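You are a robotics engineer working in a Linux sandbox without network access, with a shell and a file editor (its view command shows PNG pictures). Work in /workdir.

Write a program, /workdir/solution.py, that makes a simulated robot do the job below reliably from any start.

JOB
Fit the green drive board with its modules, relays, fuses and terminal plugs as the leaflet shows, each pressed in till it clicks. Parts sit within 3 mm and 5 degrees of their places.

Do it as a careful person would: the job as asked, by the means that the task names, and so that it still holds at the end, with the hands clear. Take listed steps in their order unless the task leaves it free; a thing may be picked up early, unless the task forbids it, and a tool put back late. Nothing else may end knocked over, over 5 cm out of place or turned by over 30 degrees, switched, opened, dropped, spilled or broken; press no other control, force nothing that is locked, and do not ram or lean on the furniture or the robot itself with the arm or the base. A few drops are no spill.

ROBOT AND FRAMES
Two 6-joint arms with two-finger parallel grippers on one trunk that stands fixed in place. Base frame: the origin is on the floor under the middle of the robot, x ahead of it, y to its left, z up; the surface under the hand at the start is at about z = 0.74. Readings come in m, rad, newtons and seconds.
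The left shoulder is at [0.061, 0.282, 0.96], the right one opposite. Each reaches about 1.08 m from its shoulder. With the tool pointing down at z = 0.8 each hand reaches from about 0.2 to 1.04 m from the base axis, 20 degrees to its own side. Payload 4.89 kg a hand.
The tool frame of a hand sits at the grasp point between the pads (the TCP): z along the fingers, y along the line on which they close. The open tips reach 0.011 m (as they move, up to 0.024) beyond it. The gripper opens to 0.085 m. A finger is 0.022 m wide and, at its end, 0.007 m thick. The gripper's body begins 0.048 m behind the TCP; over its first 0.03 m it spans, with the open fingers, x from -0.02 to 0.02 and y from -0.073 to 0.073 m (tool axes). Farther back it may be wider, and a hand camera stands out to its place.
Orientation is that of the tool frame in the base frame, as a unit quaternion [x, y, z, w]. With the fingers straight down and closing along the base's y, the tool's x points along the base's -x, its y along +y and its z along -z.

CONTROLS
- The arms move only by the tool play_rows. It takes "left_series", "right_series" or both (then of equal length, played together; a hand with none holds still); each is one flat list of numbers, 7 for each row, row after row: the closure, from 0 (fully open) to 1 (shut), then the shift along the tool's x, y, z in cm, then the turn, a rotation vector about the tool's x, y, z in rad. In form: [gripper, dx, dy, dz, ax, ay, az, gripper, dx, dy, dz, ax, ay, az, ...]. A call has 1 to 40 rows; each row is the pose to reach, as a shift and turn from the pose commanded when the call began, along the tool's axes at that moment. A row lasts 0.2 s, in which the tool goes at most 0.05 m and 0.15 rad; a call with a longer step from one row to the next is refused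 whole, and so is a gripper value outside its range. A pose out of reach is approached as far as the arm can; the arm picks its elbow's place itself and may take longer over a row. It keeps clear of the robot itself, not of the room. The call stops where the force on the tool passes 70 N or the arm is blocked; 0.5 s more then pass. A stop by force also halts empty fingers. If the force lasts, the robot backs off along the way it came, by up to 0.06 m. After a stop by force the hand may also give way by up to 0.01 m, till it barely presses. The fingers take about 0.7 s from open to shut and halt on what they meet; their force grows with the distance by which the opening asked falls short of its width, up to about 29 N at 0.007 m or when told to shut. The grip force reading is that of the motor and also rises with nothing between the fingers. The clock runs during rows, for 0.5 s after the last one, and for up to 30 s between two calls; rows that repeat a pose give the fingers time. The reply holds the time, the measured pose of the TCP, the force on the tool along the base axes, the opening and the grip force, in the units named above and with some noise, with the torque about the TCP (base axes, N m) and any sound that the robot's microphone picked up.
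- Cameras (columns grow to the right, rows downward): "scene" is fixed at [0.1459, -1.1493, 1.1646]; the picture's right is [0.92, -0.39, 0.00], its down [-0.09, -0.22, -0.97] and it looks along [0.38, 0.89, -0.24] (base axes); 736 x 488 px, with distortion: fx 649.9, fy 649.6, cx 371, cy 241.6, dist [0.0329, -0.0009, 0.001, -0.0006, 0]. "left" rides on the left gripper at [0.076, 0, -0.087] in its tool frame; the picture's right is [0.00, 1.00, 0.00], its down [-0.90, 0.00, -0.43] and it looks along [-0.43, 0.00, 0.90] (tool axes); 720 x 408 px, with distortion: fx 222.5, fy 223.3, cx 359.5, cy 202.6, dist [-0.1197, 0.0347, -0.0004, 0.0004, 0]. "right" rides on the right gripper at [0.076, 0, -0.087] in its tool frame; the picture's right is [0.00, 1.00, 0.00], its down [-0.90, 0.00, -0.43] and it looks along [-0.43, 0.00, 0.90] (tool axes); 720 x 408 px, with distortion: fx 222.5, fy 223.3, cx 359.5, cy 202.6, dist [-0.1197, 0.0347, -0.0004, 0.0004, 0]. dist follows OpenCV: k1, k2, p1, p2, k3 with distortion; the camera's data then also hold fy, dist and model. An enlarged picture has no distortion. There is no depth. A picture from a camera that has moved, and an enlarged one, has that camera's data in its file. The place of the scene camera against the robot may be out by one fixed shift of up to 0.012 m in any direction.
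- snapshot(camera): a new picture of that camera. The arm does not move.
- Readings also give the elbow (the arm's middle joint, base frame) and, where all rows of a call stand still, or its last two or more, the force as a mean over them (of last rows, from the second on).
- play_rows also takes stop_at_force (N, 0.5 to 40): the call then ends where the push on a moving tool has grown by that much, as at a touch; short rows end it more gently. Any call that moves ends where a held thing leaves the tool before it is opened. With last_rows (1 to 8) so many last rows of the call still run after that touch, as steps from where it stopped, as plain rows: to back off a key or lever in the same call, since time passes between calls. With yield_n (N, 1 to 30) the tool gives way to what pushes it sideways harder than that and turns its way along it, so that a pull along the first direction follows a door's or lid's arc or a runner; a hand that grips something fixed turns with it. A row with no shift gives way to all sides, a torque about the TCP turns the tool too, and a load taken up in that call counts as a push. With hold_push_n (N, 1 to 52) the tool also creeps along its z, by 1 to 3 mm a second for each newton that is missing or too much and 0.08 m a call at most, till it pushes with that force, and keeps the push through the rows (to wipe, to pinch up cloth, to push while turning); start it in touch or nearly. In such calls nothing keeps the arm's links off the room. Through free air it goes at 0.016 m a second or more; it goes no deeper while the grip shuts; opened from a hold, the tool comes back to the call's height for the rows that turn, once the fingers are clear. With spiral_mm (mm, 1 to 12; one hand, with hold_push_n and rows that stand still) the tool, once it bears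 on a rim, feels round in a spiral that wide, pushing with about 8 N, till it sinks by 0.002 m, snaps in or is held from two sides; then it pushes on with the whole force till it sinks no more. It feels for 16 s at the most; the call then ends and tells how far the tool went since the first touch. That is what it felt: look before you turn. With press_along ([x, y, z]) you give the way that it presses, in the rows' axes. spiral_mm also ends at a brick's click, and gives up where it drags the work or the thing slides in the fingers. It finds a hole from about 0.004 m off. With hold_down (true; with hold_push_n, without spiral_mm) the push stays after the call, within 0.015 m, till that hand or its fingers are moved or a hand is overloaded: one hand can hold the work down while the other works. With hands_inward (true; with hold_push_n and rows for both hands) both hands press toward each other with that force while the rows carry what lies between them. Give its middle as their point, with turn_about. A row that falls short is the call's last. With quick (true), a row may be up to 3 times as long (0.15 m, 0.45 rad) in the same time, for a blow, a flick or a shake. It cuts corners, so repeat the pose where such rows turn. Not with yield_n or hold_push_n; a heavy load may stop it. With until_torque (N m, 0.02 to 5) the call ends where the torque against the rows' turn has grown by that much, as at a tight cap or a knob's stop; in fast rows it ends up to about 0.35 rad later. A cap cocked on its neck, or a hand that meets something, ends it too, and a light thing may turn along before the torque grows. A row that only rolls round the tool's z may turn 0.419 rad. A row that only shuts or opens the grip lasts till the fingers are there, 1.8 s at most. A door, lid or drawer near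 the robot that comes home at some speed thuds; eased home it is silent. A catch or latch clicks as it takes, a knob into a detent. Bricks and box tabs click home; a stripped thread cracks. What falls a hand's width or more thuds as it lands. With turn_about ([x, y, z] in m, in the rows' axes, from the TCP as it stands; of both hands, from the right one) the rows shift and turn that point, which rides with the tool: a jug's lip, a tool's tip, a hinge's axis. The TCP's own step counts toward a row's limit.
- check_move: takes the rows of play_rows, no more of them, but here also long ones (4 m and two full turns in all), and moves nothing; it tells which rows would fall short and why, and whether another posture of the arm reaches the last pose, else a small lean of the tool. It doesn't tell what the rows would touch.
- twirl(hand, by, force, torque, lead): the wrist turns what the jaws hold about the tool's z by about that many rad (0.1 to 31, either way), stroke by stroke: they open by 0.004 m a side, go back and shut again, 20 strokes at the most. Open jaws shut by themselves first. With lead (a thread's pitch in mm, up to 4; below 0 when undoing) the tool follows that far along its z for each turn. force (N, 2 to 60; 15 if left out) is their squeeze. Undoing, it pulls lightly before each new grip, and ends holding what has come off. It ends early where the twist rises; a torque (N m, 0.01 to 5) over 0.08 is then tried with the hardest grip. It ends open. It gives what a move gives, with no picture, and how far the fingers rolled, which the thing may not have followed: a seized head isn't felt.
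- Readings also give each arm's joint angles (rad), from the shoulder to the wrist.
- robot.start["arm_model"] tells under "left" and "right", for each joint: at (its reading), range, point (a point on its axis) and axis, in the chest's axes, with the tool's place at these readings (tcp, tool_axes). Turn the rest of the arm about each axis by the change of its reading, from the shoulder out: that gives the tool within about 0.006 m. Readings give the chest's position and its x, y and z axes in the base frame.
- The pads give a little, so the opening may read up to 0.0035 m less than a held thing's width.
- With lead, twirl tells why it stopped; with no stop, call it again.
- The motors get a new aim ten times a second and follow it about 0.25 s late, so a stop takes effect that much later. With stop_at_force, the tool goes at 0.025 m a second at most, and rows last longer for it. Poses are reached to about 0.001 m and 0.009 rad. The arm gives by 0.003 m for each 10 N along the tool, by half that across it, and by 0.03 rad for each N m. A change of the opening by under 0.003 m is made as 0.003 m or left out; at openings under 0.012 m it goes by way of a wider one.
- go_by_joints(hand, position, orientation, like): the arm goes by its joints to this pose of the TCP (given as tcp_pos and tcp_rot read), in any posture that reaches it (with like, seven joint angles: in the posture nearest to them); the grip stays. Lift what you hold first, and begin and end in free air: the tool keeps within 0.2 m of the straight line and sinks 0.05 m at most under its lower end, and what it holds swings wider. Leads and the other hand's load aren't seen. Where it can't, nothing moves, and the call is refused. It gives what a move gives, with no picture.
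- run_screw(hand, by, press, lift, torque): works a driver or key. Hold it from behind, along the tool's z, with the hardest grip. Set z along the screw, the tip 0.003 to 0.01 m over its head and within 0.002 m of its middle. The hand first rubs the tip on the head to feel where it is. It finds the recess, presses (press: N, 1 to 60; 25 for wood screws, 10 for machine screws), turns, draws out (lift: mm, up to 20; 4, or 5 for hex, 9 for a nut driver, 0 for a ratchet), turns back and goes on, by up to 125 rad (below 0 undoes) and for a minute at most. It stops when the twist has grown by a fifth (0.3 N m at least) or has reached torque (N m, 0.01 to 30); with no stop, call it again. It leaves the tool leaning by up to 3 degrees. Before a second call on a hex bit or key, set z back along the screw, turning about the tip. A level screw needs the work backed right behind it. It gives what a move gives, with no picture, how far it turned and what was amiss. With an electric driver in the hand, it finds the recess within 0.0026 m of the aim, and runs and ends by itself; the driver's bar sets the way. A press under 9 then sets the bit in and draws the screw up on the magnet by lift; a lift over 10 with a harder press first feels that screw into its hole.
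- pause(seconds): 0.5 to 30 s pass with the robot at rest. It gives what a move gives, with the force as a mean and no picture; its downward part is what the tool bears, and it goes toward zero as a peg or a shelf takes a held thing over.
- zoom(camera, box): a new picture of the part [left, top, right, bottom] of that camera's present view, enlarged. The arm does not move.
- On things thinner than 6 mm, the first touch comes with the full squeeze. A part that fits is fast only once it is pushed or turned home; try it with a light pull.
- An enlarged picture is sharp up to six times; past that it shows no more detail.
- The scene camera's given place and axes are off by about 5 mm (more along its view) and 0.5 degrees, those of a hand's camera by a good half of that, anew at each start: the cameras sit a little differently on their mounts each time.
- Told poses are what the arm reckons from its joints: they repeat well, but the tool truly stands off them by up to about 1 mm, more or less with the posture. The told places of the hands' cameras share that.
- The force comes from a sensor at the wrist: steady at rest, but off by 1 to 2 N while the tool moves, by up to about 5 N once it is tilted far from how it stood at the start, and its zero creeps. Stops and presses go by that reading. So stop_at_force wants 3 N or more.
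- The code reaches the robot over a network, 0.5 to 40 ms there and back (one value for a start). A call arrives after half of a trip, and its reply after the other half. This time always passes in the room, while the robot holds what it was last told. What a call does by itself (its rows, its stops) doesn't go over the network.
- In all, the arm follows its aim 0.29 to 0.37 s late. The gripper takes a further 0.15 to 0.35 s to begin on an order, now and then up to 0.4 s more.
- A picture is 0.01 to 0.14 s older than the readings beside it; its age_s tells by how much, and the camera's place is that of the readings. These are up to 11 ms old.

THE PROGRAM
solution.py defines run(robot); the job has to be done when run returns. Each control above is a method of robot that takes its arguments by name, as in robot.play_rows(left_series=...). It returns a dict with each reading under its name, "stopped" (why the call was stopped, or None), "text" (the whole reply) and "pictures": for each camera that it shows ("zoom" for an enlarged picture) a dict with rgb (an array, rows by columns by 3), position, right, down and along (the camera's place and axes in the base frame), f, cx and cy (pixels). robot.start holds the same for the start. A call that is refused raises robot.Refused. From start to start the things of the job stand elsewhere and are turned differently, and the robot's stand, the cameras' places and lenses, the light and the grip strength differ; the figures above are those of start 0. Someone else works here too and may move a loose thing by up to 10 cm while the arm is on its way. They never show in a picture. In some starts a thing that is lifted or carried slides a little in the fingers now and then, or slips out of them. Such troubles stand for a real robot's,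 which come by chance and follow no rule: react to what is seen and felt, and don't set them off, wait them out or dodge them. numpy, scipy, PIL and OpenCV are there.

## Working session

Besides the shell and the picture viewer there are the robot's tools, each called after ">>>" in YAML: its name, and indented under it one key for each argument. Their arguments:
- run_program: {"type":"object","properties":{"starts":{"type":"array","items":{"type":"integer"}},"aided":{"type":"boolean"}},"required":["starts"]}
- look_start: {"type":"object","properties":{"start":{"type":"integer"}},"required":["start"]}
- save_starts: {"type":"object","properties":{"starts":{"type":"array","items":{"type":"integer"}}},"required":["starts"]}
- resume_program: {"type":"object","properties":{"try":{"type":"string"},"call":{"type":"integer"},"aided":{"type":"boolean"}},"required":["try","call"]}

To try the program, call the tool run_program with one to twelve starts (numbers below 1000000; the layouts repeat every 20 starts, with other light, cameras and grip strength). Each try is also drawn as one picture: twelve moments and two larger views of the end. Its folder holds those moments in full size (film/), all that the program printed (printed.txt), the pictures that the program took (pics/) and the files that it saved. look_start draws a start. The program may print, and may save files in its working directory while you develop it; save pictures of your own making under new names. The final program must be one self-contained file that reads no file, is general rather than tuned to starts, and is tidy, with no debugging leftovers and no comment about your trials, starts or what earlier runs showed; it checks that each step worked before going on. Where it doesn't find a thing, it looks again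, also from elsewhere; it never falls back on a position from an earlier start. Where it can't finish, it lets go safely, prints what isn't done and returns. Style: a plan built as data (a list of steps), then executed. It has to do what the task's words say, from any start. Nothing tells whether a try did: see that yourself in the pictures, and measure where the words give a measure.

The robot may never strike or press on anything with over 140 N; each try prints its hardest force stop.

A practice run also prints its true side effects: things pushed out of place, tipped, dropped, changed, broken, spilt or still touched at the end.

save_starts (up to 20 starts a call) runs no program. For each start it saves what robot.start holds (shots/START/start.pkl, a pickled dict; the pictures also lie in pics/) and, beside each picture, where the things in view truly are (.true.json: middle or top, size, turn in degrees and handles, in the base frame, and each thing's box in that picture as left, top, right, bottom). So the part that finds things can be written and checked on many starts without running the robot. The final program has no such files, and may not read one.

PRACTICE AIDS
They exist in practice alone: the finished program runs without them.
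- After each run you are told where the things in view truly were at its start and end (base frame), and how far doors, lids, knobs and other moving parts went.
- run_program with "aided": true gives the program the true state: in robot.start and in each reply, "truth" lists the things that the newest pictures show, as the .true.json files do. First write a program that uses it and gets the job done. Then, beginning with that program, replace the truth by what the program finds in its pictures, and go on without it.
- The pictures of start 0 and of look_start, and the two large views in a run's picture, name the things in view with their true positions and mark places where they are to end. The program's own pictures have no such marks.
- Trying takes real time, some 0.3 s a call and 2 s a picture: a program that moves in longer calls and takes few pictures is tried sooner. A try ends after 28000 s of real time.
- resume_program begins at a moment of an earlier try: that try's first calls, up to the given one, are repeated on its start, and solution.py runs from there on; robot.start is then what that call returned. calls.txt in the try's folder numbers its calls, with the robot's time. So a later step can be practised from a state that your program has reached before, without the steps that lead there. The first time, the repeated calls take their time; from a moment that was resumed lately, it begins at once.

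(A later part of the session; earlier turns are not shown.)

```bash
cd /workdir && cat src/p4_vision.py
```

```text
# ---------------------------------------------------------------- colours

# Each colour as it looks where the bench reads BENCH: its tones, and how much white sheen it can take.
BENCH = np.array([84.0, 110.0, 108.0])
COLOURS = {
    "bench": ([(84, 110, 108)], 0),
    "tape": ([(187, 150, 55)], 15),
    "red": ([(126, 28, 28), (176, 51, 49)], 110),
    "blue": ([(25, 55, 125), (58, 97, 165)], 110),
    "purple": ([(61, 38, 79), (66, 30, 98), (127, 84, 158)], 110),
    "pcb": ([(46, 95, 58), (34, 92, 50)], 110),
    "green": ([(58, 130, 64)], 15),
    "yellow": ([(194, 155, 29)], 15),
    "orange": ([(189, 94, 31)], 15),
    "pink": ([(188, 110, 126)], 15),
    "brass": ([(117, 84, 28), (170, 125, 40)], 15),
    "grey": ([(102, 101, 97), (130, 130, 126)], 0),
    "metal": ([(110, 104, 94), (190, 183, 168)], 0),
    "white": ([(167, 162, 147), (208, 202, 185)], 0),
    "dark": ([(61, 59, 54)], 0),
    "black": ([(20, 20, 19), (36, 34, 32)], 0),
    "beige": ([(186, 175, 148), (150, 140, 118)], 0),
}
TONE_START, TONE_STEP, TONE_COUNT = np.array([-1.3, -1.8, 2.5]), np.array([0.03, 0.03, 0.12]), (104, 108, 28)


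def tone(rgb):
    """Red against green, blue against both, and brightness, all as logarithms."""
    return np.log(rgb + 12) @ np.array([[1, -1, 0], [-0.5, -0.5, 1], [1 / 3, 1 / 3, 1 / 3]], "f4").T


@lru_cache(maxsize=None)
def tone_table(colour):
    """How well each tone matches the colour, in any light."""
    bases, sheen = COLOURS[colour]
    axes = [(start + step * np.arange(count)).astype("f4") for start, step, count in zip(TONE_START, TONE_STEP, TONE_COUNT)]
    table = np.zeros(TONE_COUNT, "f4")
    for base, shade, white in product(bases, (0.5, 0.65, 0.8, 1, 1.25), np.linspace(0, sqrt(sheen), 1 + sheen // 12) ** 2):
        centre = tone(np.minimum(np.multiply(base, shade) + white, 255))
        spread = 0.07 + 0.08 * norm(centre[:2])
        a, b, light = (np.exp(-0.5 * ((axis - c) / s) ** 2) for axis, c, s in zip(axes, centre, (spread, spread, 0.2)))
        table = np.maximum(table, (a[:, None, None] * b[:, None] * light).astype("f4"))
    return np.minimum(1.5 * table, 1).astype("f2").ravel()


def tone_numbers(rgb):
    cells = np.clip(np.round((tone(rgb) - TONE_START) / TONE_STEP), 0, np.subtract(TONE_COUNT, 1)).astype(int)
    return np.ravel_multi_index(np.moveaxis(cells, -1, 0), TONE_COUNT)


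def matches(numbers, colour):
    return tone_table(colour)[numbers].astype("f4")


def white_balance(images):
    """The gains that make the bench, which fills most of these pictures, read BENCH."""
    pixels = np.vstack([cv2.blur(image, (5, 5))[::5, ::5].reshape(-1, 3) for image in images]).astype("f4")
    usual = np.median(pixels, axis=0)
    for tolerance in (0.2, 0.1, 0.06):
        usual = np.median(pixels[norm((tone(pixels) - tone(usual))[:, :2]) < tolerance], axis=0)
    return (BENCH / usual).astype("f4")


# ---------------------------------------------------------------- pictures

class Camera:
    """What is learnt about a hand camera: how it sits off its told pose, and its colour gains."""

    def __init__(self):
        self.offset, self.gains = np.eye(4), np.ones(3, "f4")


def camera_frame(picture):
    axes = Rotation.from_matrix(np.c_[picture["right"], picture["down"], picture["along"]]).as_matrix()
    return pose(axes, picture["position"])


class View:
    """An enlarged picture of a hand camera. before may hold the same view from an earlier time."""

    def __init__(self, picture, camera, tool, width):
        self.rgb, self.focal, self.centre = picture["rgb"], picture["f"], np.array([picture["cx"], picture["cy"]])
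        self.told, self.camera, self.before = camera_frame(picture), camera, None
        self.tool, self.fingers = tool, fingers(round(width / MM))
        self.size = np.array(self.rgb.shape[1::-1])

    @property
    def frame(self):
        return self.told @ self.camera.offset

    @property
    def eye(self):
        return self.frame[:3, 3]

    def project(self, points):
        local = apply(inverse(self.frame), points)
        return self.focal * local[..., :2] / np.maximum(local[..., 2:], 1e-3) + self.centre

    def sample(self, points, pitch):
        """The balanced colours at an array of points spaced by pitch, and which of them are in plain sight."""
        pixels = self.project(points).astype("f4")
        blur = 0.4 * pitch * self.focal / norm(points.reshape(-1, 3).mean(0) - self.eye)
        rgb = cv2.remap(cv2.GaussianBlur(self.rgb, (0, 0), max(blur, 0.8)), pixels, None, cv2.INTER_LINEAR,
                        borderMode=cv2.BORDER_REPLICATE)
        seen = cv2.remap(1 - self.silhouette(self.fingers, self.tool, 4), pixels, None, cv2.INTER_NEAREST)
        return rgb * self.camera.gains, seen > 0

    def silhouette(self, shape, frame, margin):
        """A mask of the pixels that the shape covers, grown by margin pixels."""
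        mask = np.zeros(self.rgb.shape[:2], "u1")
        for solid in shape.solids:
            corners = np.clip(self.project(apply(frame, np.vstack([solid.lower, solid.upper]))), -2e4, 2e4)
            cv2.fillConvexPoly(mask, cv2.convexHull(np.round(corners).astype("i4")), 1)
        return cv2.dilate(mask, disc(margin))

    def shows(self, points, screens=()):
        """Which points lie in the picture, and not behind the fingers or the (shape, frame) screens."""
        pixels = self.project(points)
        shown = ((pixels > 4) & (pixels < self.size - 5)).all(1)
        for shape, frame, margin in [(self.fingers, self.tool, 0.8 * MM)] + [(*screen, 0) for screen in screens]:
            eye = apply(inverse(frame), self.eye)
            shown &= shape.cast(eye, apply(inverse(frame), points) - eye, margin).min(1) > 0.998
        return shown


def disc(radius):
    return cv2.getStructuringElement(cv2.MORPH_ELLIPSE, (2 * int(radius) + 1,) * 2)


def evidence(view, points, pitch, colours):
    """For each colour, how much more the view shows it than the background at an array of points."""
    rgb, seen = view.sample(points, pitch)
    numbers = tone_numbers(rgb)
    background = matches(numbers, "bench")
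    if view.before is not None:
        earlier = np.sqrt(view.before.sample(points, pitch)[0] + 8)
        change = np.min([norm(np.sqrt(rgb + 8) - np.roll(earlier, by, (0, 1))) for by in product((-1, 0, 1), repeat=2)], axis=0)
        background = np.maximum(background, np.exp(-(change / 0.9) ** 2))
    return [(matches(numbers, colour) * (1 - background) - background) * seen for colour in colours], rgb, seen


# ---------------------------------------------------------------- finding a shape's pose

Fit = namedtuple("Fit", "frame score colour edges")  # colour, edges: how well each agrees in the worst view
EDGE_WAYS = 8
EDGE_WORTH = 4 * MM  # an edge counts like a strip of the right colour this wide

# How far a fit may shift along, and turn about, each axis; for things in the hand, the tool's axes.
ON_BENCH = (0.01, 0.01, 0.5 * MM, 0.003, 0.003, 0.2)
AS_KNOWN = (2 * MM, 2 * MM, 0.2 * MM, 0.003, 0.003, 0.03)
UNCALIBRATED = (0.01, 0.01, 0.01, 0.02, 0.02, 0.1)
FREE = (0.01, 0.01, 0.01, 0.3, 0.3, 0.3)
STILL_IN_HAND = (MM, 0.7 * MM, 0.3 * MM, 0.01, 0.02, 0.01)
SLID_IN_HAND = (2 * MM, MM, 2 * MM, 0.015, 0.1, 0.015)


class Patch:
    """The part of a view around a point, resampled as layers: one for each colour and each edge direction."""

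    def __init__(self, view, shape, middle, reach):
        self.view, self.shape, self.eye = view, shape, view.eye
        self.axes = aligning(Z, unit(middle - self.eye))
        self.focal = norm(middle - self.eye) / shape.grain
        self.half = int(1.15 * (shape.radius + reach) / shape.grain) + 3
        fine = (np.arange(4 * self.half + 2) - 2 * self.half - 0.5) * shape.grain / 2
        points = middle + fine[None, :, None] * self.axes[:, 0] + fine[:, None, None] * self.axes[:, 1]
        layers, rgb, seen = evidence(view, points, shape.grain / 2, shape.colours)
        across, down = (cv2.Sobel(np.sqrt(rgb + 8), -1, *order) / 4 for order in ((1, 0), (0, 1)))
        plus, cross = np.sum(across ** 2 - down ** 2, -1), 2 * np.sum(across * down, -1)
        seen = cv2.erode(seen.astype("u1"), disc(2))
        for way in np.arange(EDGE_WAYS) * 2 * pi / EDGE_WAYS:
            strength = np.sqrt(np.maximum(-plus * cos(way) - cross * sin(way), 0))
            layers.append((cv2.dilate(np.clip(strength / 1.5 - 0.1, 0, 1), disc(1)) - 0.3) * seen)
        self.layers = np.stack([cv2.resize(layer.astype("f4"), None, fx=0.5, fy=0.5, interpolation=cv2.INTER_AREA)
                                for layer in layers])

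    def cells(self, points):
        local = (points - self.eye) @ self.axes
        return self.focal * local[..., :2] / local[..., 2:] + self.half

    def scores(self, frame, reach):
        """How well the shape fits when it is shifted across the patch by up to reach cells."""
        surface, colours, edge, ways = self.shape.look(apply(inverse(frame), self.eye))
        ways = ways @ frame[:3, :3].T @ self.axes
        ways = np.round(np.arctan2(ways[:, 1], ways[:, 0]) / pi * EDGE_WAYS).astype(int) % EDGE_WAYS
        windows = sliding_window_view(self.layers, (2 * reach + 1,) * 2, axis=(1, 2))
        total, grain = 0, self.shape.grain
        for points, layer, worth in ((surface, colours, (1.6 * grain) ** 2),
                                     (edge, len(self.shape.colours) + ways, EDGE_WORTH * grain)):
            u, v = np.clip(np.round(self.cells(apply(frame, points))).astype(int) - reach, 0, windows.shape[1] - 1).T
            total = total + worth * windows[layer, v, u].sum(0)
        return total

    def grade(self, frame, screens):
        """The score of a pose, its mean colour evidence, and the share of its edges that are there."""
        surface, colours = self.shape.surface(apply(inverse(frame), self.eye), self.shape.grain)
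        surface = apply(frame, surface)
        u, v = np.clip(np.round(self.cells(surface)).astype(int), 0, 2 * self.half).T
        colour = self.layers[colours, v, u][self.view.shows(surface, screens)]
        _, _, miss, strength, crisp = find_edges(self.view, self.shape, frame, self.shape.grain, screens)
        support = strength * np.exp(-(miss / (0.4 * self.shape.grain)) ** 2)
        score = self.shape.grain * (self.shape.grain * colour.sum() + EDGE_WORTH * crisp @ (support - 0.3))
        return score, colour.sum() / max(len(colour), len(surface) / 4), crisp @ support / (crisp.sum() + 5)


def find_edges(view, shape, frame, reach, screens=()):
    """Looks for the shape's edges within reach of where the pose puts them.

    Gives the edge points, the normals of the planes through them and the eye, how far along
    these the edges were found, how strong they are, and how crisp they should be.
    """
    points, ways, crisp = shape.outline(apply(inverse(frame), view.eye))
    points, ways = apply(frame, points), ways @ frame[:3, :3].T
    normals = np.cross(ways, unit(points - view.eye))
    keep = view.shows(points, screens) & (norm(normals) > 0.3)
    points, ways, normals, crisp = points[keep], ways[keep], unit(normals[keep]), crisp[keep]
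    if not keep.any():
        return points, normals, crisp, crisp, crisp
    pitch = max(norm(points.mean(0) - view.eye) / view.focal, reach / 12)
    offsets = steps(max(reach, 1.5 * pitch) + 2 * pitch, pitch)
    lines = points[:, None] + offsets[:, None] * normals[:, None]
    soft = softened(view)
    profile = np.mean([cv2.remap(soft, view.project(lines + aside * pitch * ways[:, None]).astype("f4"), None,
                                 cv2.INTER_LINEAR, borderMode=cv2.BORDER_REPLICATE) for aside in (-1.5, 0, 1.5)], axis=0)
    slope, offsets = norm(profile[:, 2:] - profile[:, :-2]), offsets[2:-2]
    left, middle, right = slope[:, :-2], slope[:, 1:-1], slope[:, 2:]
    peak = (middle > left) & (middle >= right)
    best = np.arange(len(points)), np.argmax(
        peak * np.minimum(middle, 2 + 0.2 * middle) * np.exp(-0.5 * (offsets / (0.6 * reach)) ** 2), axis=1)
    left, middle, right = left[best], middle[best], right[best]
    miss = offsets[best[1]] + pitch * np.clip(0.5 * (left - right) / np.minimum(left - 2 * middle + right, -1e-6), -0.5, 0.5)
    return points, normals, miss, np.clip((middle - 0.25) / 0.8, 0, 1) * peak[best], crisp


@lru_cache(maxsize=4)
def softened(view):
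    return cv2.GaussianBlur(np.sqrt(view.rgb * view.camera.gains + 8), (0, 0), 0.8)


def refine(views, shape, frame, freedom, reaches, screens=(), axes=np.eye(3)):
    """Draws the pose onto the edges in the views. freedom is given along the axes, reaches in mm."""
    stiffness, moved = 1 / np.square(freedom), np.zeros(6)
    for reach in np.multiply(reaches, MM):
        middle = apply(frame, shape.middle)
        normal_matrix, pull = np.diag(stiffness), -stiffness * moved
        for view in views:
            points, normals, miss, strength, crisp = find_edges(view, shape, frame, reach, screens)
            slopes = np.c_[normals @ axes, np.cross(points - middle, normals) @ axes]
            weights = strength * crisp / (1 + (miss / (0.35 * reach)) ** 2) ** 2 / (0.5 * MM) ** 2
            normal_matrix += slopes.T @ (slopes * weights[:, None])
            pull += slopes.T @ (weights * miss)
        change = np.linalg.solve(normal_matrix, pull)
        moved += change
        frame = shape.centred(turn(axes @ change[3:]) @ frame[:3, :3], middle + axes @ change[:3])
    return frame


def graded(patches, frame, screens=()):
    scores, colours, edges = zip(*(patch.grade(frame, screens) for patch in patches))
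    return Fit(frame, sum(scores), min(colours), min(edges))


def search(views, shape, frames, shifts, freedom, screens=(), axes=np.eye(3), keep=6):
    """Tries every frame at every shift, refines the best that differ, and gives the best Fit of those."""
    middle = np.mean([apply(frame, shape.middle) for frame in frames], axis=0)
    patches = [Patch(view, shape, middle, norm(shifts).max() + 0.005) for view in views]
    moves = [np.round(patch.cells(middle + shifts) - patch.half).astype(int) for patch in patches]
    reach, tried = abs(np.array(moves)).max(), []
    for frame in frames:
        total = sum(patch.scores(frame, reach)[move[:, 1] + reach, move[:, 0] + reach] for patch, move in zip(patches, moves))
        tried.append((total.max(), shifted(frame, shifts[total.argmax()])))
    chosen = []
    for _, frame in sorted(tried, key=lambda entry: -entry[0]):
        twins = [frame, frame @ pose(turn(pi * Z))] if shape.symmetric else [frame]
        if len(chosen) < keep and all(angle_between(twin, other) > 0.25 for twin in twins for other in chosen):
            chosen.append(frame)
    reaches = np.array([2, 2, 1.5, 1, 1, 0.6]) * shape.grain / MM
    fits = [graded(patches, refine(views, shape, frame, freedom, reaches, screens, axes), screens) for frame in chosen]
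    best = max(fits, key=lambda fit: fit.score).frame
    return graded(patches, refine(views, shape, best, freedom, (1, 0.8, 0.6), screens, axes), screens)


def search_near(views, shape, frame, reach, freedom, screens=()):
    """The best Fit close to an expected pose."""
    middle, pitch = apply(frame, shape.middle), 2 * shape.grain / shape.radius
    frames = [shape.centred(turn(yaw * Z) @ frame[:3, :3], middle) for yaw in steps(2 * pitch, pitch)]
    return search(views, shape, frames, level_shifts(reach, shape.grain), freedom, screens, keep=1)


def level_shifts(reach, pitch):
    shifts = grid(steps(reach, pitch), steps(reach, pitch), [0])
    return shifts[norm(shifts) <= reach]


def search_bench(views, shape, place, reach, rests=None, screens=()):
    """The best Fit among the poses in which the shape rests on the bench near the place."""
    count = int(min(72, 1.8 * shape.radius / shape.grain))
    frames = [pose(turn(2 * pi * k / count * Z), (place[0], place[1], TABLE)) @ rest
              for rest in rests or shape.rests for k in range(count)]
    return search(views, shape, frames, level_shifts(reach, shape.grain), ON_BENCH, screens)


def search_anyhow(views, shape, place, reach, screens=()):
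    """The best Fit in any attitude, near the place in space; this takes two views."""
    frames = [shape.centred(turn(k * pi / 10 * Z) @ aligning(up, Z), place) for up in directions(130) for k in range(20)]
    shifts = grid(*[steps(reach, shape.grain)] * 3)
    return search(views, shape, frames, shifts[norm(shifts) <= reach], FREE, screens, keep=16)


def spots(view, shape, height, wanted=None):
    """(strength, place) wherever the view shows the shape's colours gathered, the strongest first."""
    pitch, own = 2 * MM, shape.solids[0].colour
    points = ground(view, pitch) + height * Z
    layers = dict(zip(shape.colours, evidence(view, points, pitch, shape.colours)[0]))
    amount = np.maximum(layers[own], 0.3 * np.max(list(layers.values()), axis=0)).clip(0)
    amount = cv2.GaussianBlur(amount if wanted is None else amount * wanted(points), (0, 0), shape.radius / pitch / 3)
    peaks = (amount > 0.07) & (amount == cv2.dilate(amount, np.ones((int(1.5 * shape.radius / pitch),) * 2)))
    return sorted(zip(amount[peaks], points[peaks]), key=lambda spot: -spot[0])


def ground(view, pitch):
    """An array of points on the bench that covers what the view shows of it steeply enough."""
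    rays = np.c_[(grid((0, 1), (0, 1)) * view.size - view.centre) / view.focal, np.ones(4)] @ view.frame[:3, :3].T
    ends = view.eye[:2] + (view.eye[2] - TABLE) * np.clip(rays[:, :2] / np.maximum(-rays[:, 2:], 0.1), -1.4, 1.4)
    xs, ys = (np.arange(round(low / pitch), round(high / pitch)) * pitch for low, high in zip(ends.min(0), ends.max(0)))
    return grid(xs, ys, [TABLE]).reshape(len(xs), len(ys), 3)


def calibrate(views, board, frames):
    """Sets the camera's offset so that all views agree on one level board on the bench, and gives its pose.

    frames holds the board's pose as fitted in each view.
    """
    camera, marks = views[0].camera, []
    for view, frame in zip(views, frames):
        points, normals, miss, strength, crisp = find_edges(view, board, frame, 0.7 * MM)
        seen = apply(inverse(view.frame), points + miss[:, None] * normals)
        planes = normals @ view.frame[:3, :3]
        weights = np.sqrt(strength * crisp / (1 + (miss / (0.3 * MM)) ** 2)) / MM
        marks.append((view.told, apply(inverse(frame), points), planes, np.sum(seen * planes, 1), weights))

    def unpack(x):
        return pose(turn(x[3:6]), x[:3]), pose(turn(x[8] * Z), (x[6], x[7], TABLE))

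    def misses(x):
        offset, common = unpack(x)
        return np.concatenate([x[:6] / np.repeat([3 * MM, 0.005], 3)] + [
            weights * (np.sum(apply(inverse(told @ offset) @ common, points) * planes, 1) - depth)
            for told, points, planes, depth, weights in marks])

    start = np.r_[np.zeros(6), frames[0][:2, 3], atan2(frames[0][1, 0], frames[0][0, 0])]
    camera.offset, common = unpack(least_squares(misses, start, x_scale=MM).x)
    return common
```

```bash
cd /workdir && cat src/p1_geometry.py src/p2_models.py
```

```text
"""Fits the drive board with its modules, relays, fuses and terminal plugs, in the leaflet's order.

Things are found by fitting solid models to the pictures of the hand cameras, which are first
calibrated on the board. A part that lies is stood up (a fuse in its stand), then taken from above
and pressed into its socket. Lengths are in metres, those of the solid models in millimetres.
"""
from collections import namedtuple
from contextlib import suppress
from functools import cached_property, lru_cache
from itertools import islice, product
from math import acos, asin, atan2, cos, hypot, pi, radians, sin, sqrt

import cv2
import numpy as np
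from numpy.lib.stride_tricks import sliding_window_view
from scipy.optimize import least_squares
from scipy.spatial import ConvexHull
from scipy.spatial.transform import Rotation

Step = namedtuple("Step", "name kind x y")  # x, y: the socket's place on the board, in mm

PLAN = [
    Step("controller module", "controller", -70, -46),
    Step("converter module", "converter", -5, -46),
    Step("radio module", "radio", 44, -46),
    Step("bridge module L", "bridge", -75, 2),
    Step("bridge module R", "bridge", -17, 2),
    Step("relay K1", "relay", 37, 2),
    Step("relay K2", "relay", 83, 2),
    Step("pink fuse (4 A)", "pink fuse", 85, -46),
    Step("yellow fuse (20 A)", "yellow fuse", 34, 50),
    Step("orange plug (12 V IN)", "orange plug", 83, 50),
    Step("green plug (MOTOR L)", "green plug", -75, 50),
    Step("green plug (MOTOR R)", "green plug", -17, 50),
]

MM = 1e-3
TABLE = 0.74  # height of the bench
DECK = 18.5  # height of the board's face over the bench, in mm
X, Y, Z = np.eye(3)


class Trouble(Exception):
    """Something did not go as planned; the step is taken up again from a fresh look."""


class Moved(Trouble):
    """The board or the stand is not where it was."""


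class Stuck(Exception):
    """The step cannot be done."""


# ---------------------------------------------------------------- poses (4 x 4 matrices)

def norm(v):
    return np.linalg.norm(v, axis=-1)


def unit(v):
    return np.asarray(v, float) / norm(v)[..., None]


def turn(vector):
    return cv2.Rodrigues(np.asarray(vector, float))[0]


def rotation_vector(rotation):
    return Rotation.from_matrix(rotation).as_rotvec()


def pose(rotation=np.eye(3), position=0.0):
    result = np.eye(4)
    result[:3, :3], result[:3, 3] = rotation, position
    return result


def inverse(frame):
    return pose(frame[:3, :3].T, -frame[:3, :3].T @ frame[:3, 3])


def apply(frame, points):
    return points @ frame[:3, :3].T + frame[:3, 3]


def shifted(frame, by):
    return pose(frame[:3, :3], frame[:3, 3] + by)


def angle_between(a, b):
    return acos(np.clip((np.sum(a[:3, :3] * b[:3, :3]) - 1) / 2, -1, 1))


def aligning(a, b):
    """The shortest rotation that takes direction a to direction b."""
    axis = np.cross(a, b)
    if norm(axis) < 1e-6:
        return np.eye(3) if a @ b > 0 else turn(pi * unit(np.cross(a, np.eye(3)[abs(a).argmin()])))
    return turn(unit(axis) * atan2(norm(axis), a @ b))


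def directions(count):
    """Unit vectors spread evenly over the sphere."""
    k = np.arange(count)
    z, azimuth = 1 - (2 * k + 1) / count, k * pi * (3 - sqrt(5))
    return np.c_[np.sqrt(1 - z * z) * np.cos(azimuth), np.sqrt(1 - z * z) * np.sin(azimuth), z]


def grid(*axes):
    return np.stack(np.meshgrid(*axes, indexing="ij"), -1).reshape(-1, len(axes))


def steps(reach, pitch):
    return np.arange(-round(reach / pitch), round(reach / pitch) + 1) * pitch


# ---------------------------------------------------------------- solids and shapes

Solid = namedtuple("Solid", "colour lower upper radius")  # convex, between two rings of corners
SIGHT_LINES = directions(256)


def rectangle(x, y, z, length, width):
    return (np.array([[-1, -1, 0], [1, -1, 0], [1, 1, 0], [-1, 1, 0]]) * (length / 2, width / 2, 0) + (x, y, z)) * MM


def box(colour, x, y, length, width, bottom, top, radius=0.0):
    rings = (rectangle(x, y, z, length - 2 * radius, width - 2 * radius) for z in (bottom + radius, top - radius))
    return [Solid(colour, *rings, radius * MM)]


def rod(colour, x, y, diameter, bottom, top):
    a = np.arange(12) * pi / 6
    circle = np.c_[np.cos(a), np.sin(a), 0 * a] * diameter / 2
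    return [Solid(colour, (circle + (x, y, bottom)) * MM, (circle + (x, y, top)) * MM, 0.0)]


def pin(colour, x, y, length, width, top, lead=1.2):
    """A box that stands on a chamfered end."""
    less = min(1.6, 0.6 * min(length, width))
    end = Solid(colour, rectangle(x, y, 0, length - less, width - less), rectangle(x, y, lead, length, width), 0.0)
    return box(colour, x, y, length, width, lead, top) + [end]


class Shape:
    """A rigid thing made of convex solids. grain is the pitch at which it is sampled."""

    def __init__(self, solids, grain=1.25 * MM, symmetric=False):
        self.solids, self.grain, self.symmetric = solids, grain, symmetric
        self.colours = sorted({solid.colour for solid in solids})
        self.faces, edges, self.looks = [], [], {}
        for k, (_, lower, upper, radius) in enumerate(solids):
            after = np.roll(np.arange(len(lower)), -1)
            sides = unit(np.cross(lower[after] - lower, upper - lower))
            up = unit(np.cross(upper[1] - upper[0], upper[2] - upper[1]))
            normals = np.vstack([sides, -up, up])
            self.faces.append(np.c_[normals, np.sum(normals * np.vstack([lower, lower[0], upper[0]]), 1) + radius])
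            for i, j in enumerate(after):
                edges += [(lower[i], lower[j], sides[i], -up, radius, k), (upper[i], upper[j], sides[i], up, radius, k),
                          (lower[i], upper[i], sides[i - 1], sides[i], radius, k)]
        self.planes = np.vstack(self.faces)
        self.first_plane = np.cumsum([0] + [len(faces) for faces in self.faces[:-1]])
        start, end, *about = (np.array(column) for column in zip(*edges))
        counts = np.round(norm(end - start) / grain).astype(int)
        edge = np.repeat(np.arange(len(counts)), counts)
        share = np.concatenate([(np.arange(count) + 0.75) / (count + 0.5) for count in counts])
        self.edge_points = start[edge] + (end - start)[edge] * share[:, None]
        self.edge_ways = unit(end - start)[edge]
        self.normal_a, self.normal_b, self.edge_radius, self.edge_owner = (column[edge] for column in about)
        self.corners = np.vstack([np.vstack([s.lower, s.upper]) + s.radius * way
                                  for s in solids for way in (X, Y, Z, -X, -Y, -Z)])
        self.middle = (self.corners.min(0) + self.corners.max(0)) / 2
        self.radius = norm(self.corners - self.middle).max()

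    def solids_at(self, frame):
        return [s._replace(lower=apply(frame, s.lower), upper=apply(frame, s.upper)) for s in self.solids]

    def centred(self, rotation, middle):
        """The pose that puts the shape's middle there."""
        return pose(rotation, middle - rotation @ self.middle)

    def cast(self, eye, rays, margin=0.0):
        """How many ray lengths from the eye each ray meets each solid; inf where it misses."""
        slope = rays.astype("f4") @ self.planes[:, :3].T.astype("f4")
        slope[slope == 0] = 1e-9
        t = (self.planes[:, 3] + margin - self.planes[:, :3] @ eye).astype("f4") / slope
        near = np.maximum.reduceat(np.where(slope < 0, t, -np.inf), self.first_plane, axis=1)
        far = np.minimum.reduceat(np.where(slope > 0, t, np.inf), self.first_plane, axis=1)
        return np.where((near < far) & (near > 0), near, np.inf)

    def outline(self, eye):
        """Points of the edges that show from the eye, their directions, and how crisp they are."""
        back = eye - self.edge_points
        front_a, front_b = np.sum(back * self.normal_a, 1) > 0, np.sum(back * self.normal_b, 1) > 0
        rim = front_a != front_b
        i = np.flatnonzero(rim | (front_a & front_b & (np.sum(self.normal_a * self.normal_b, 1) < 0.5)))
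        between, across = unit(self.normal_a[i] + self.normal_b[i]), unit(np.cross(self.edge_ways[i], back[i]))
        out = np.where(rim[i, None], across * np.sign(np.sum(across * between, 1))[:, None], between)
        points = self.edge_points[i] + self.edge_radius[i, None] * out
        hits = self.cast(eye, points + 0.15 * MM * out - eye)
        hits[np.arange(len(i)), self.edge_owner[i]] = np.inf
        shown = hits.min(1) > 0.9995
        crisp = np.where(rim[i] | (self.edge_radius[i] == 0), 1.0, 0.25)
        return points[shown], self.edge_ways[i][shown], crisp[shown]

    def surface(self, eye, pitch):
        """Points of the surface on an even grid as seen from the eye, and their colours' numbers."""
        flat = grid(steps(self.radius, pitch), steps(self.radius, pitch), [0])
        rays = self.middle + flat[norm(flat) < self.radius] @ aligning(Z, unit(eye - self.middle)).T - eye
        hits = self.cast(eye, rays)
        met = np.isfinite(hits.min(1))
        colour = np.array([self.colours.index(solid.colour) for solid in self.solids])
        return eye + rays[met] * hits.min(1)[met, None], colour[hits.argmin(1)[met]]

    def look(self, eye):
        """Surface and outline for the nearest of a fixed set of sight lines."""
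        k = (SIGHT_LINES @ (eye - self.middle)).argmax()
        if k not in self.looks:
            eye = self.middle + SIGHT_LINES[k] * 0.25
            points, ways, crisp = self.outline(eye)
            self.looks[k] = self.surface(eye, 1.6 * self.grain) + (points[crisp == 1], ways[crisp == 1])
        return self.looks[k]

    @cached_property
    def centre_of_mass(self):
        cells = self.middle + grid(*[steps(self.radius, self.grain)] * 3)
        inside = [(cells @ faces[:, :3].T <= faces[:, 3]).all(1) for faces in self.faces]
        return cells[np.any(inside, axis=0)].mean(0)

    @cached_property
    def rests(self):
        """The poses in which it can lie on the plane z = 0, with its middle over the origin."""
        found = []
        for face in ConvexHull(self.corners).equations:
            rotation = aligning(face[:3], -Z)
            if all(rest[2, :3] @ rotation[2] < 0.998 for rest in found):
                points = (self.corners - self.centre_of_mass) @ rotation.T / MM
                feet = points[points[:, 2] < points[:, 2].min() + 0.02, :2].astype("f4")
                if cv2.pointPolygonTest(cv2.convexHull(feet), (0, 0), True) > 1.0:
                    found.append(self.centred(rotation, Z * -((self.corners - self.middle) @ rotation[2]).min()))
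        return found


# ---------------------------------------------------------------- the things of the job
# A part's frame has its origin between the ends of its pins; fitted, it has the board's axes.
# The first solid of each thing has the colour by which it is spotted.

def both(make):
    return make(-1) + make(1)


def controller():
    return (box("blue", 0, 0, 52, 26, 7, 8.6) + box("metal", -20, 0, 12, 11, 8.6, 19, 0.4)
            + box("black", 0, 0, 11, 11, 8.6, 10) + box("black", 13, 4, 5, 4, 8.6, 10)
            + box("white", 21.5, 0, 5, 6, 8.6, 11.6, 0.4) + both(lambda s: box("black", 6.5, 11 * s, 35, 2.6, 8.6, 17))
            + pin("black", 0, 9, 40, 4.4, 7) + pin("black", 0, -9, 24, 4.4, 7))


def converter():
    return (box("white", 0, 0, 42, 22, 7, 8.6) + rod("black", -15, 0, 9, 8.6, 21)
            + box("dark", 0, -2, 12, 12, 8.6, 16.5, 1.2) + box("blue", 14.5, 0, 7, 12, 8.6, 19, 0.3)
            + box("black", 0, 8, 8, 3, 8.6, 10.1) + pin("black", -16, 0, 4.4, 16, 7) + pin("black", 16, 0, 4.4, 10, 7))


def radio():
    return (box("purple", 0, 0, 24, 28, 7, 8.6) + box("metal", 0, -4.5, 18, 15, 8.6, 12, 0.4)
            + rod("brass", 0, 9, 6.5, 8.6, 15.5) + rod("black", 0, 9, 8, 15.5, 35.6)
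            + pin("black", 0, 9.5, 16, 4.4, 7) + pin("black", 0, -9.5, 10, 4.4, 7))


def bridge():
    return (box("red", 0, 0, 40, 34, 7, 8.6) + box("black", 0, 2, 26, 22, 8.6, 27)
            + box("black", 0, -13, 9, 4, 8.6, 10.1) + both(lambda s: rod("blue", 14 * s, -13, 6, 8.6, 15.3))
            + pin("black", 0, 12, 30, 4.4, 7) + pin("black", 0, -12, 16, 4.4, 7))


def relay():
    return (box("grey", 0, 0, 26, 26, 9, 34, 1.3) + box("white", 0, -9.5, 22, 4, 33.9, 34.15)
            + pin("brass", 0, -8, 6.4, 1.2, 9) + both(lambda s: pin("brass", 8.5 * s, 4, 1.2, 6.4, 9)))


def fuse(colour):
    return (box(colour, 0, 0, 28, 7.8, 9, 27.7, 0.6) + box(colour, 0, 0, 29.2, 8.8, 27.2, 30.6, 0.6)
            + both(lambda s: pin("metal", 8 * s, 0, 8, 1.2, 9)))


def plug(colour, length):
    return box(colour, 0, 0, length, 15, 8, 25, 0.8) + pin(colour, 0, 0, length - 2.4, 10, 8)


def fuse_stand():
    return box("beige", 0, 0, 104, 32, 0, 3.6) + [
        solid for x in (-38, -22, 22, 38) for solid in box("beige", x, 0, 12.9, 6, 3.6, 14)]


def bare_board():
    marks = {  # for each kind: the printed field (colour, length, width) and the sockets (colour, x, y, size)
        "controller": (("blue", 57, 31), [("black", 0, 9, 44, 8.3, 7.2), ("black", 0, -9, 28, 8.3, 7.2)]),
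        "converter": (("white", 47, 27), [("black", -16, 0, 8.3, 20, 7.2), ("black", 16, 0, 8.3, 14, 7.2)]),
        "radio": (("purple", 29, 33), [("black", 0, 9.5, 20, 8.3, 7.2), ("black", 0, -9.5, 14, 8.3, 7.2)]),
        "bridge": (("red", 45, 39), [("black", 0, 12, 34, 8.3, 7.2), ("black", 0, -12, 20, 8.3, 7.2)]),
        "relay": (("grey", 31, 31), [("black", 0, -8, 10.4, 5.2, 9.3), ("black", -8.5, 4, 5.2, 10.4, 9.3),
                                     ("black", 8.5, 4, 5.2, 10.4, 9.3)]),
        "pink fuse": (("pink", 35, 15), [("black", -8, 0, 12, 5.2, 9.2), ("black", 8, 0, 12, 5.2, 9.2)]),
        "yellow fuse": (("yellow", 35, 15), [("black", -8, 0, 12, 5.2, 9.2), ("black", 8, 0, 12, 5.2, 9.2)]),
        "orange plug": (("orange", 33, 21), [("orange", 0, 0, 26.5, 14.2, 9)]),
        "green plug": (("green", 25, 21), [("green", 0, 0, 19, 14.2, 9)]),
    }
    solids = box("pcb", 0, 0, 212, 140, DECK - 1.6, DECK) + box("grey", 0, 0, 228, 156, 0, 6.5)
    for step in PLAN:
        (paint, *size), sockets = marks[step.kind]
        solids += box(paint, step.x, step.y, *size, DECK - 0.2, DECK + 0.02)
        for colour, x, y, length, width, height in sockets:
            solids += box(colour, step.x + x, step.y + y, length, width, DECK, DECK + height)
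    return solids


PARTS = {
    "controller": Shape(controller()),
    "converter": Shape(converter()),
    "radio": Shape(radio()),
    "bridge": Shape(bridge()),
    "relay": Shape(relay()),
    "pink fuse": Shape(fuse("pink"), symmetric=True),
    "yellow fuse": Shape(fuse("yellow"), symmetric=True),
    "orange plug": Shape(plug("orange", 24.8), symmetric=True),
    "green plug": Shape(plug("green", 17.2), symmetric=True),
}
STAND = Shape(fuse_stand(), 2 * MM, symmetric=True)
STAND_SLOTS = [pose(position=(x * MM, 0, 4.5 * MM)) for x in (-30, 30)]
BOARD_GRAIN = 3 * MM


def seat(step):
    """The pose of the fitted part in the board's frame."""
    return pose(position=np.array([step.x, step.y, DECK]) * MM)
```

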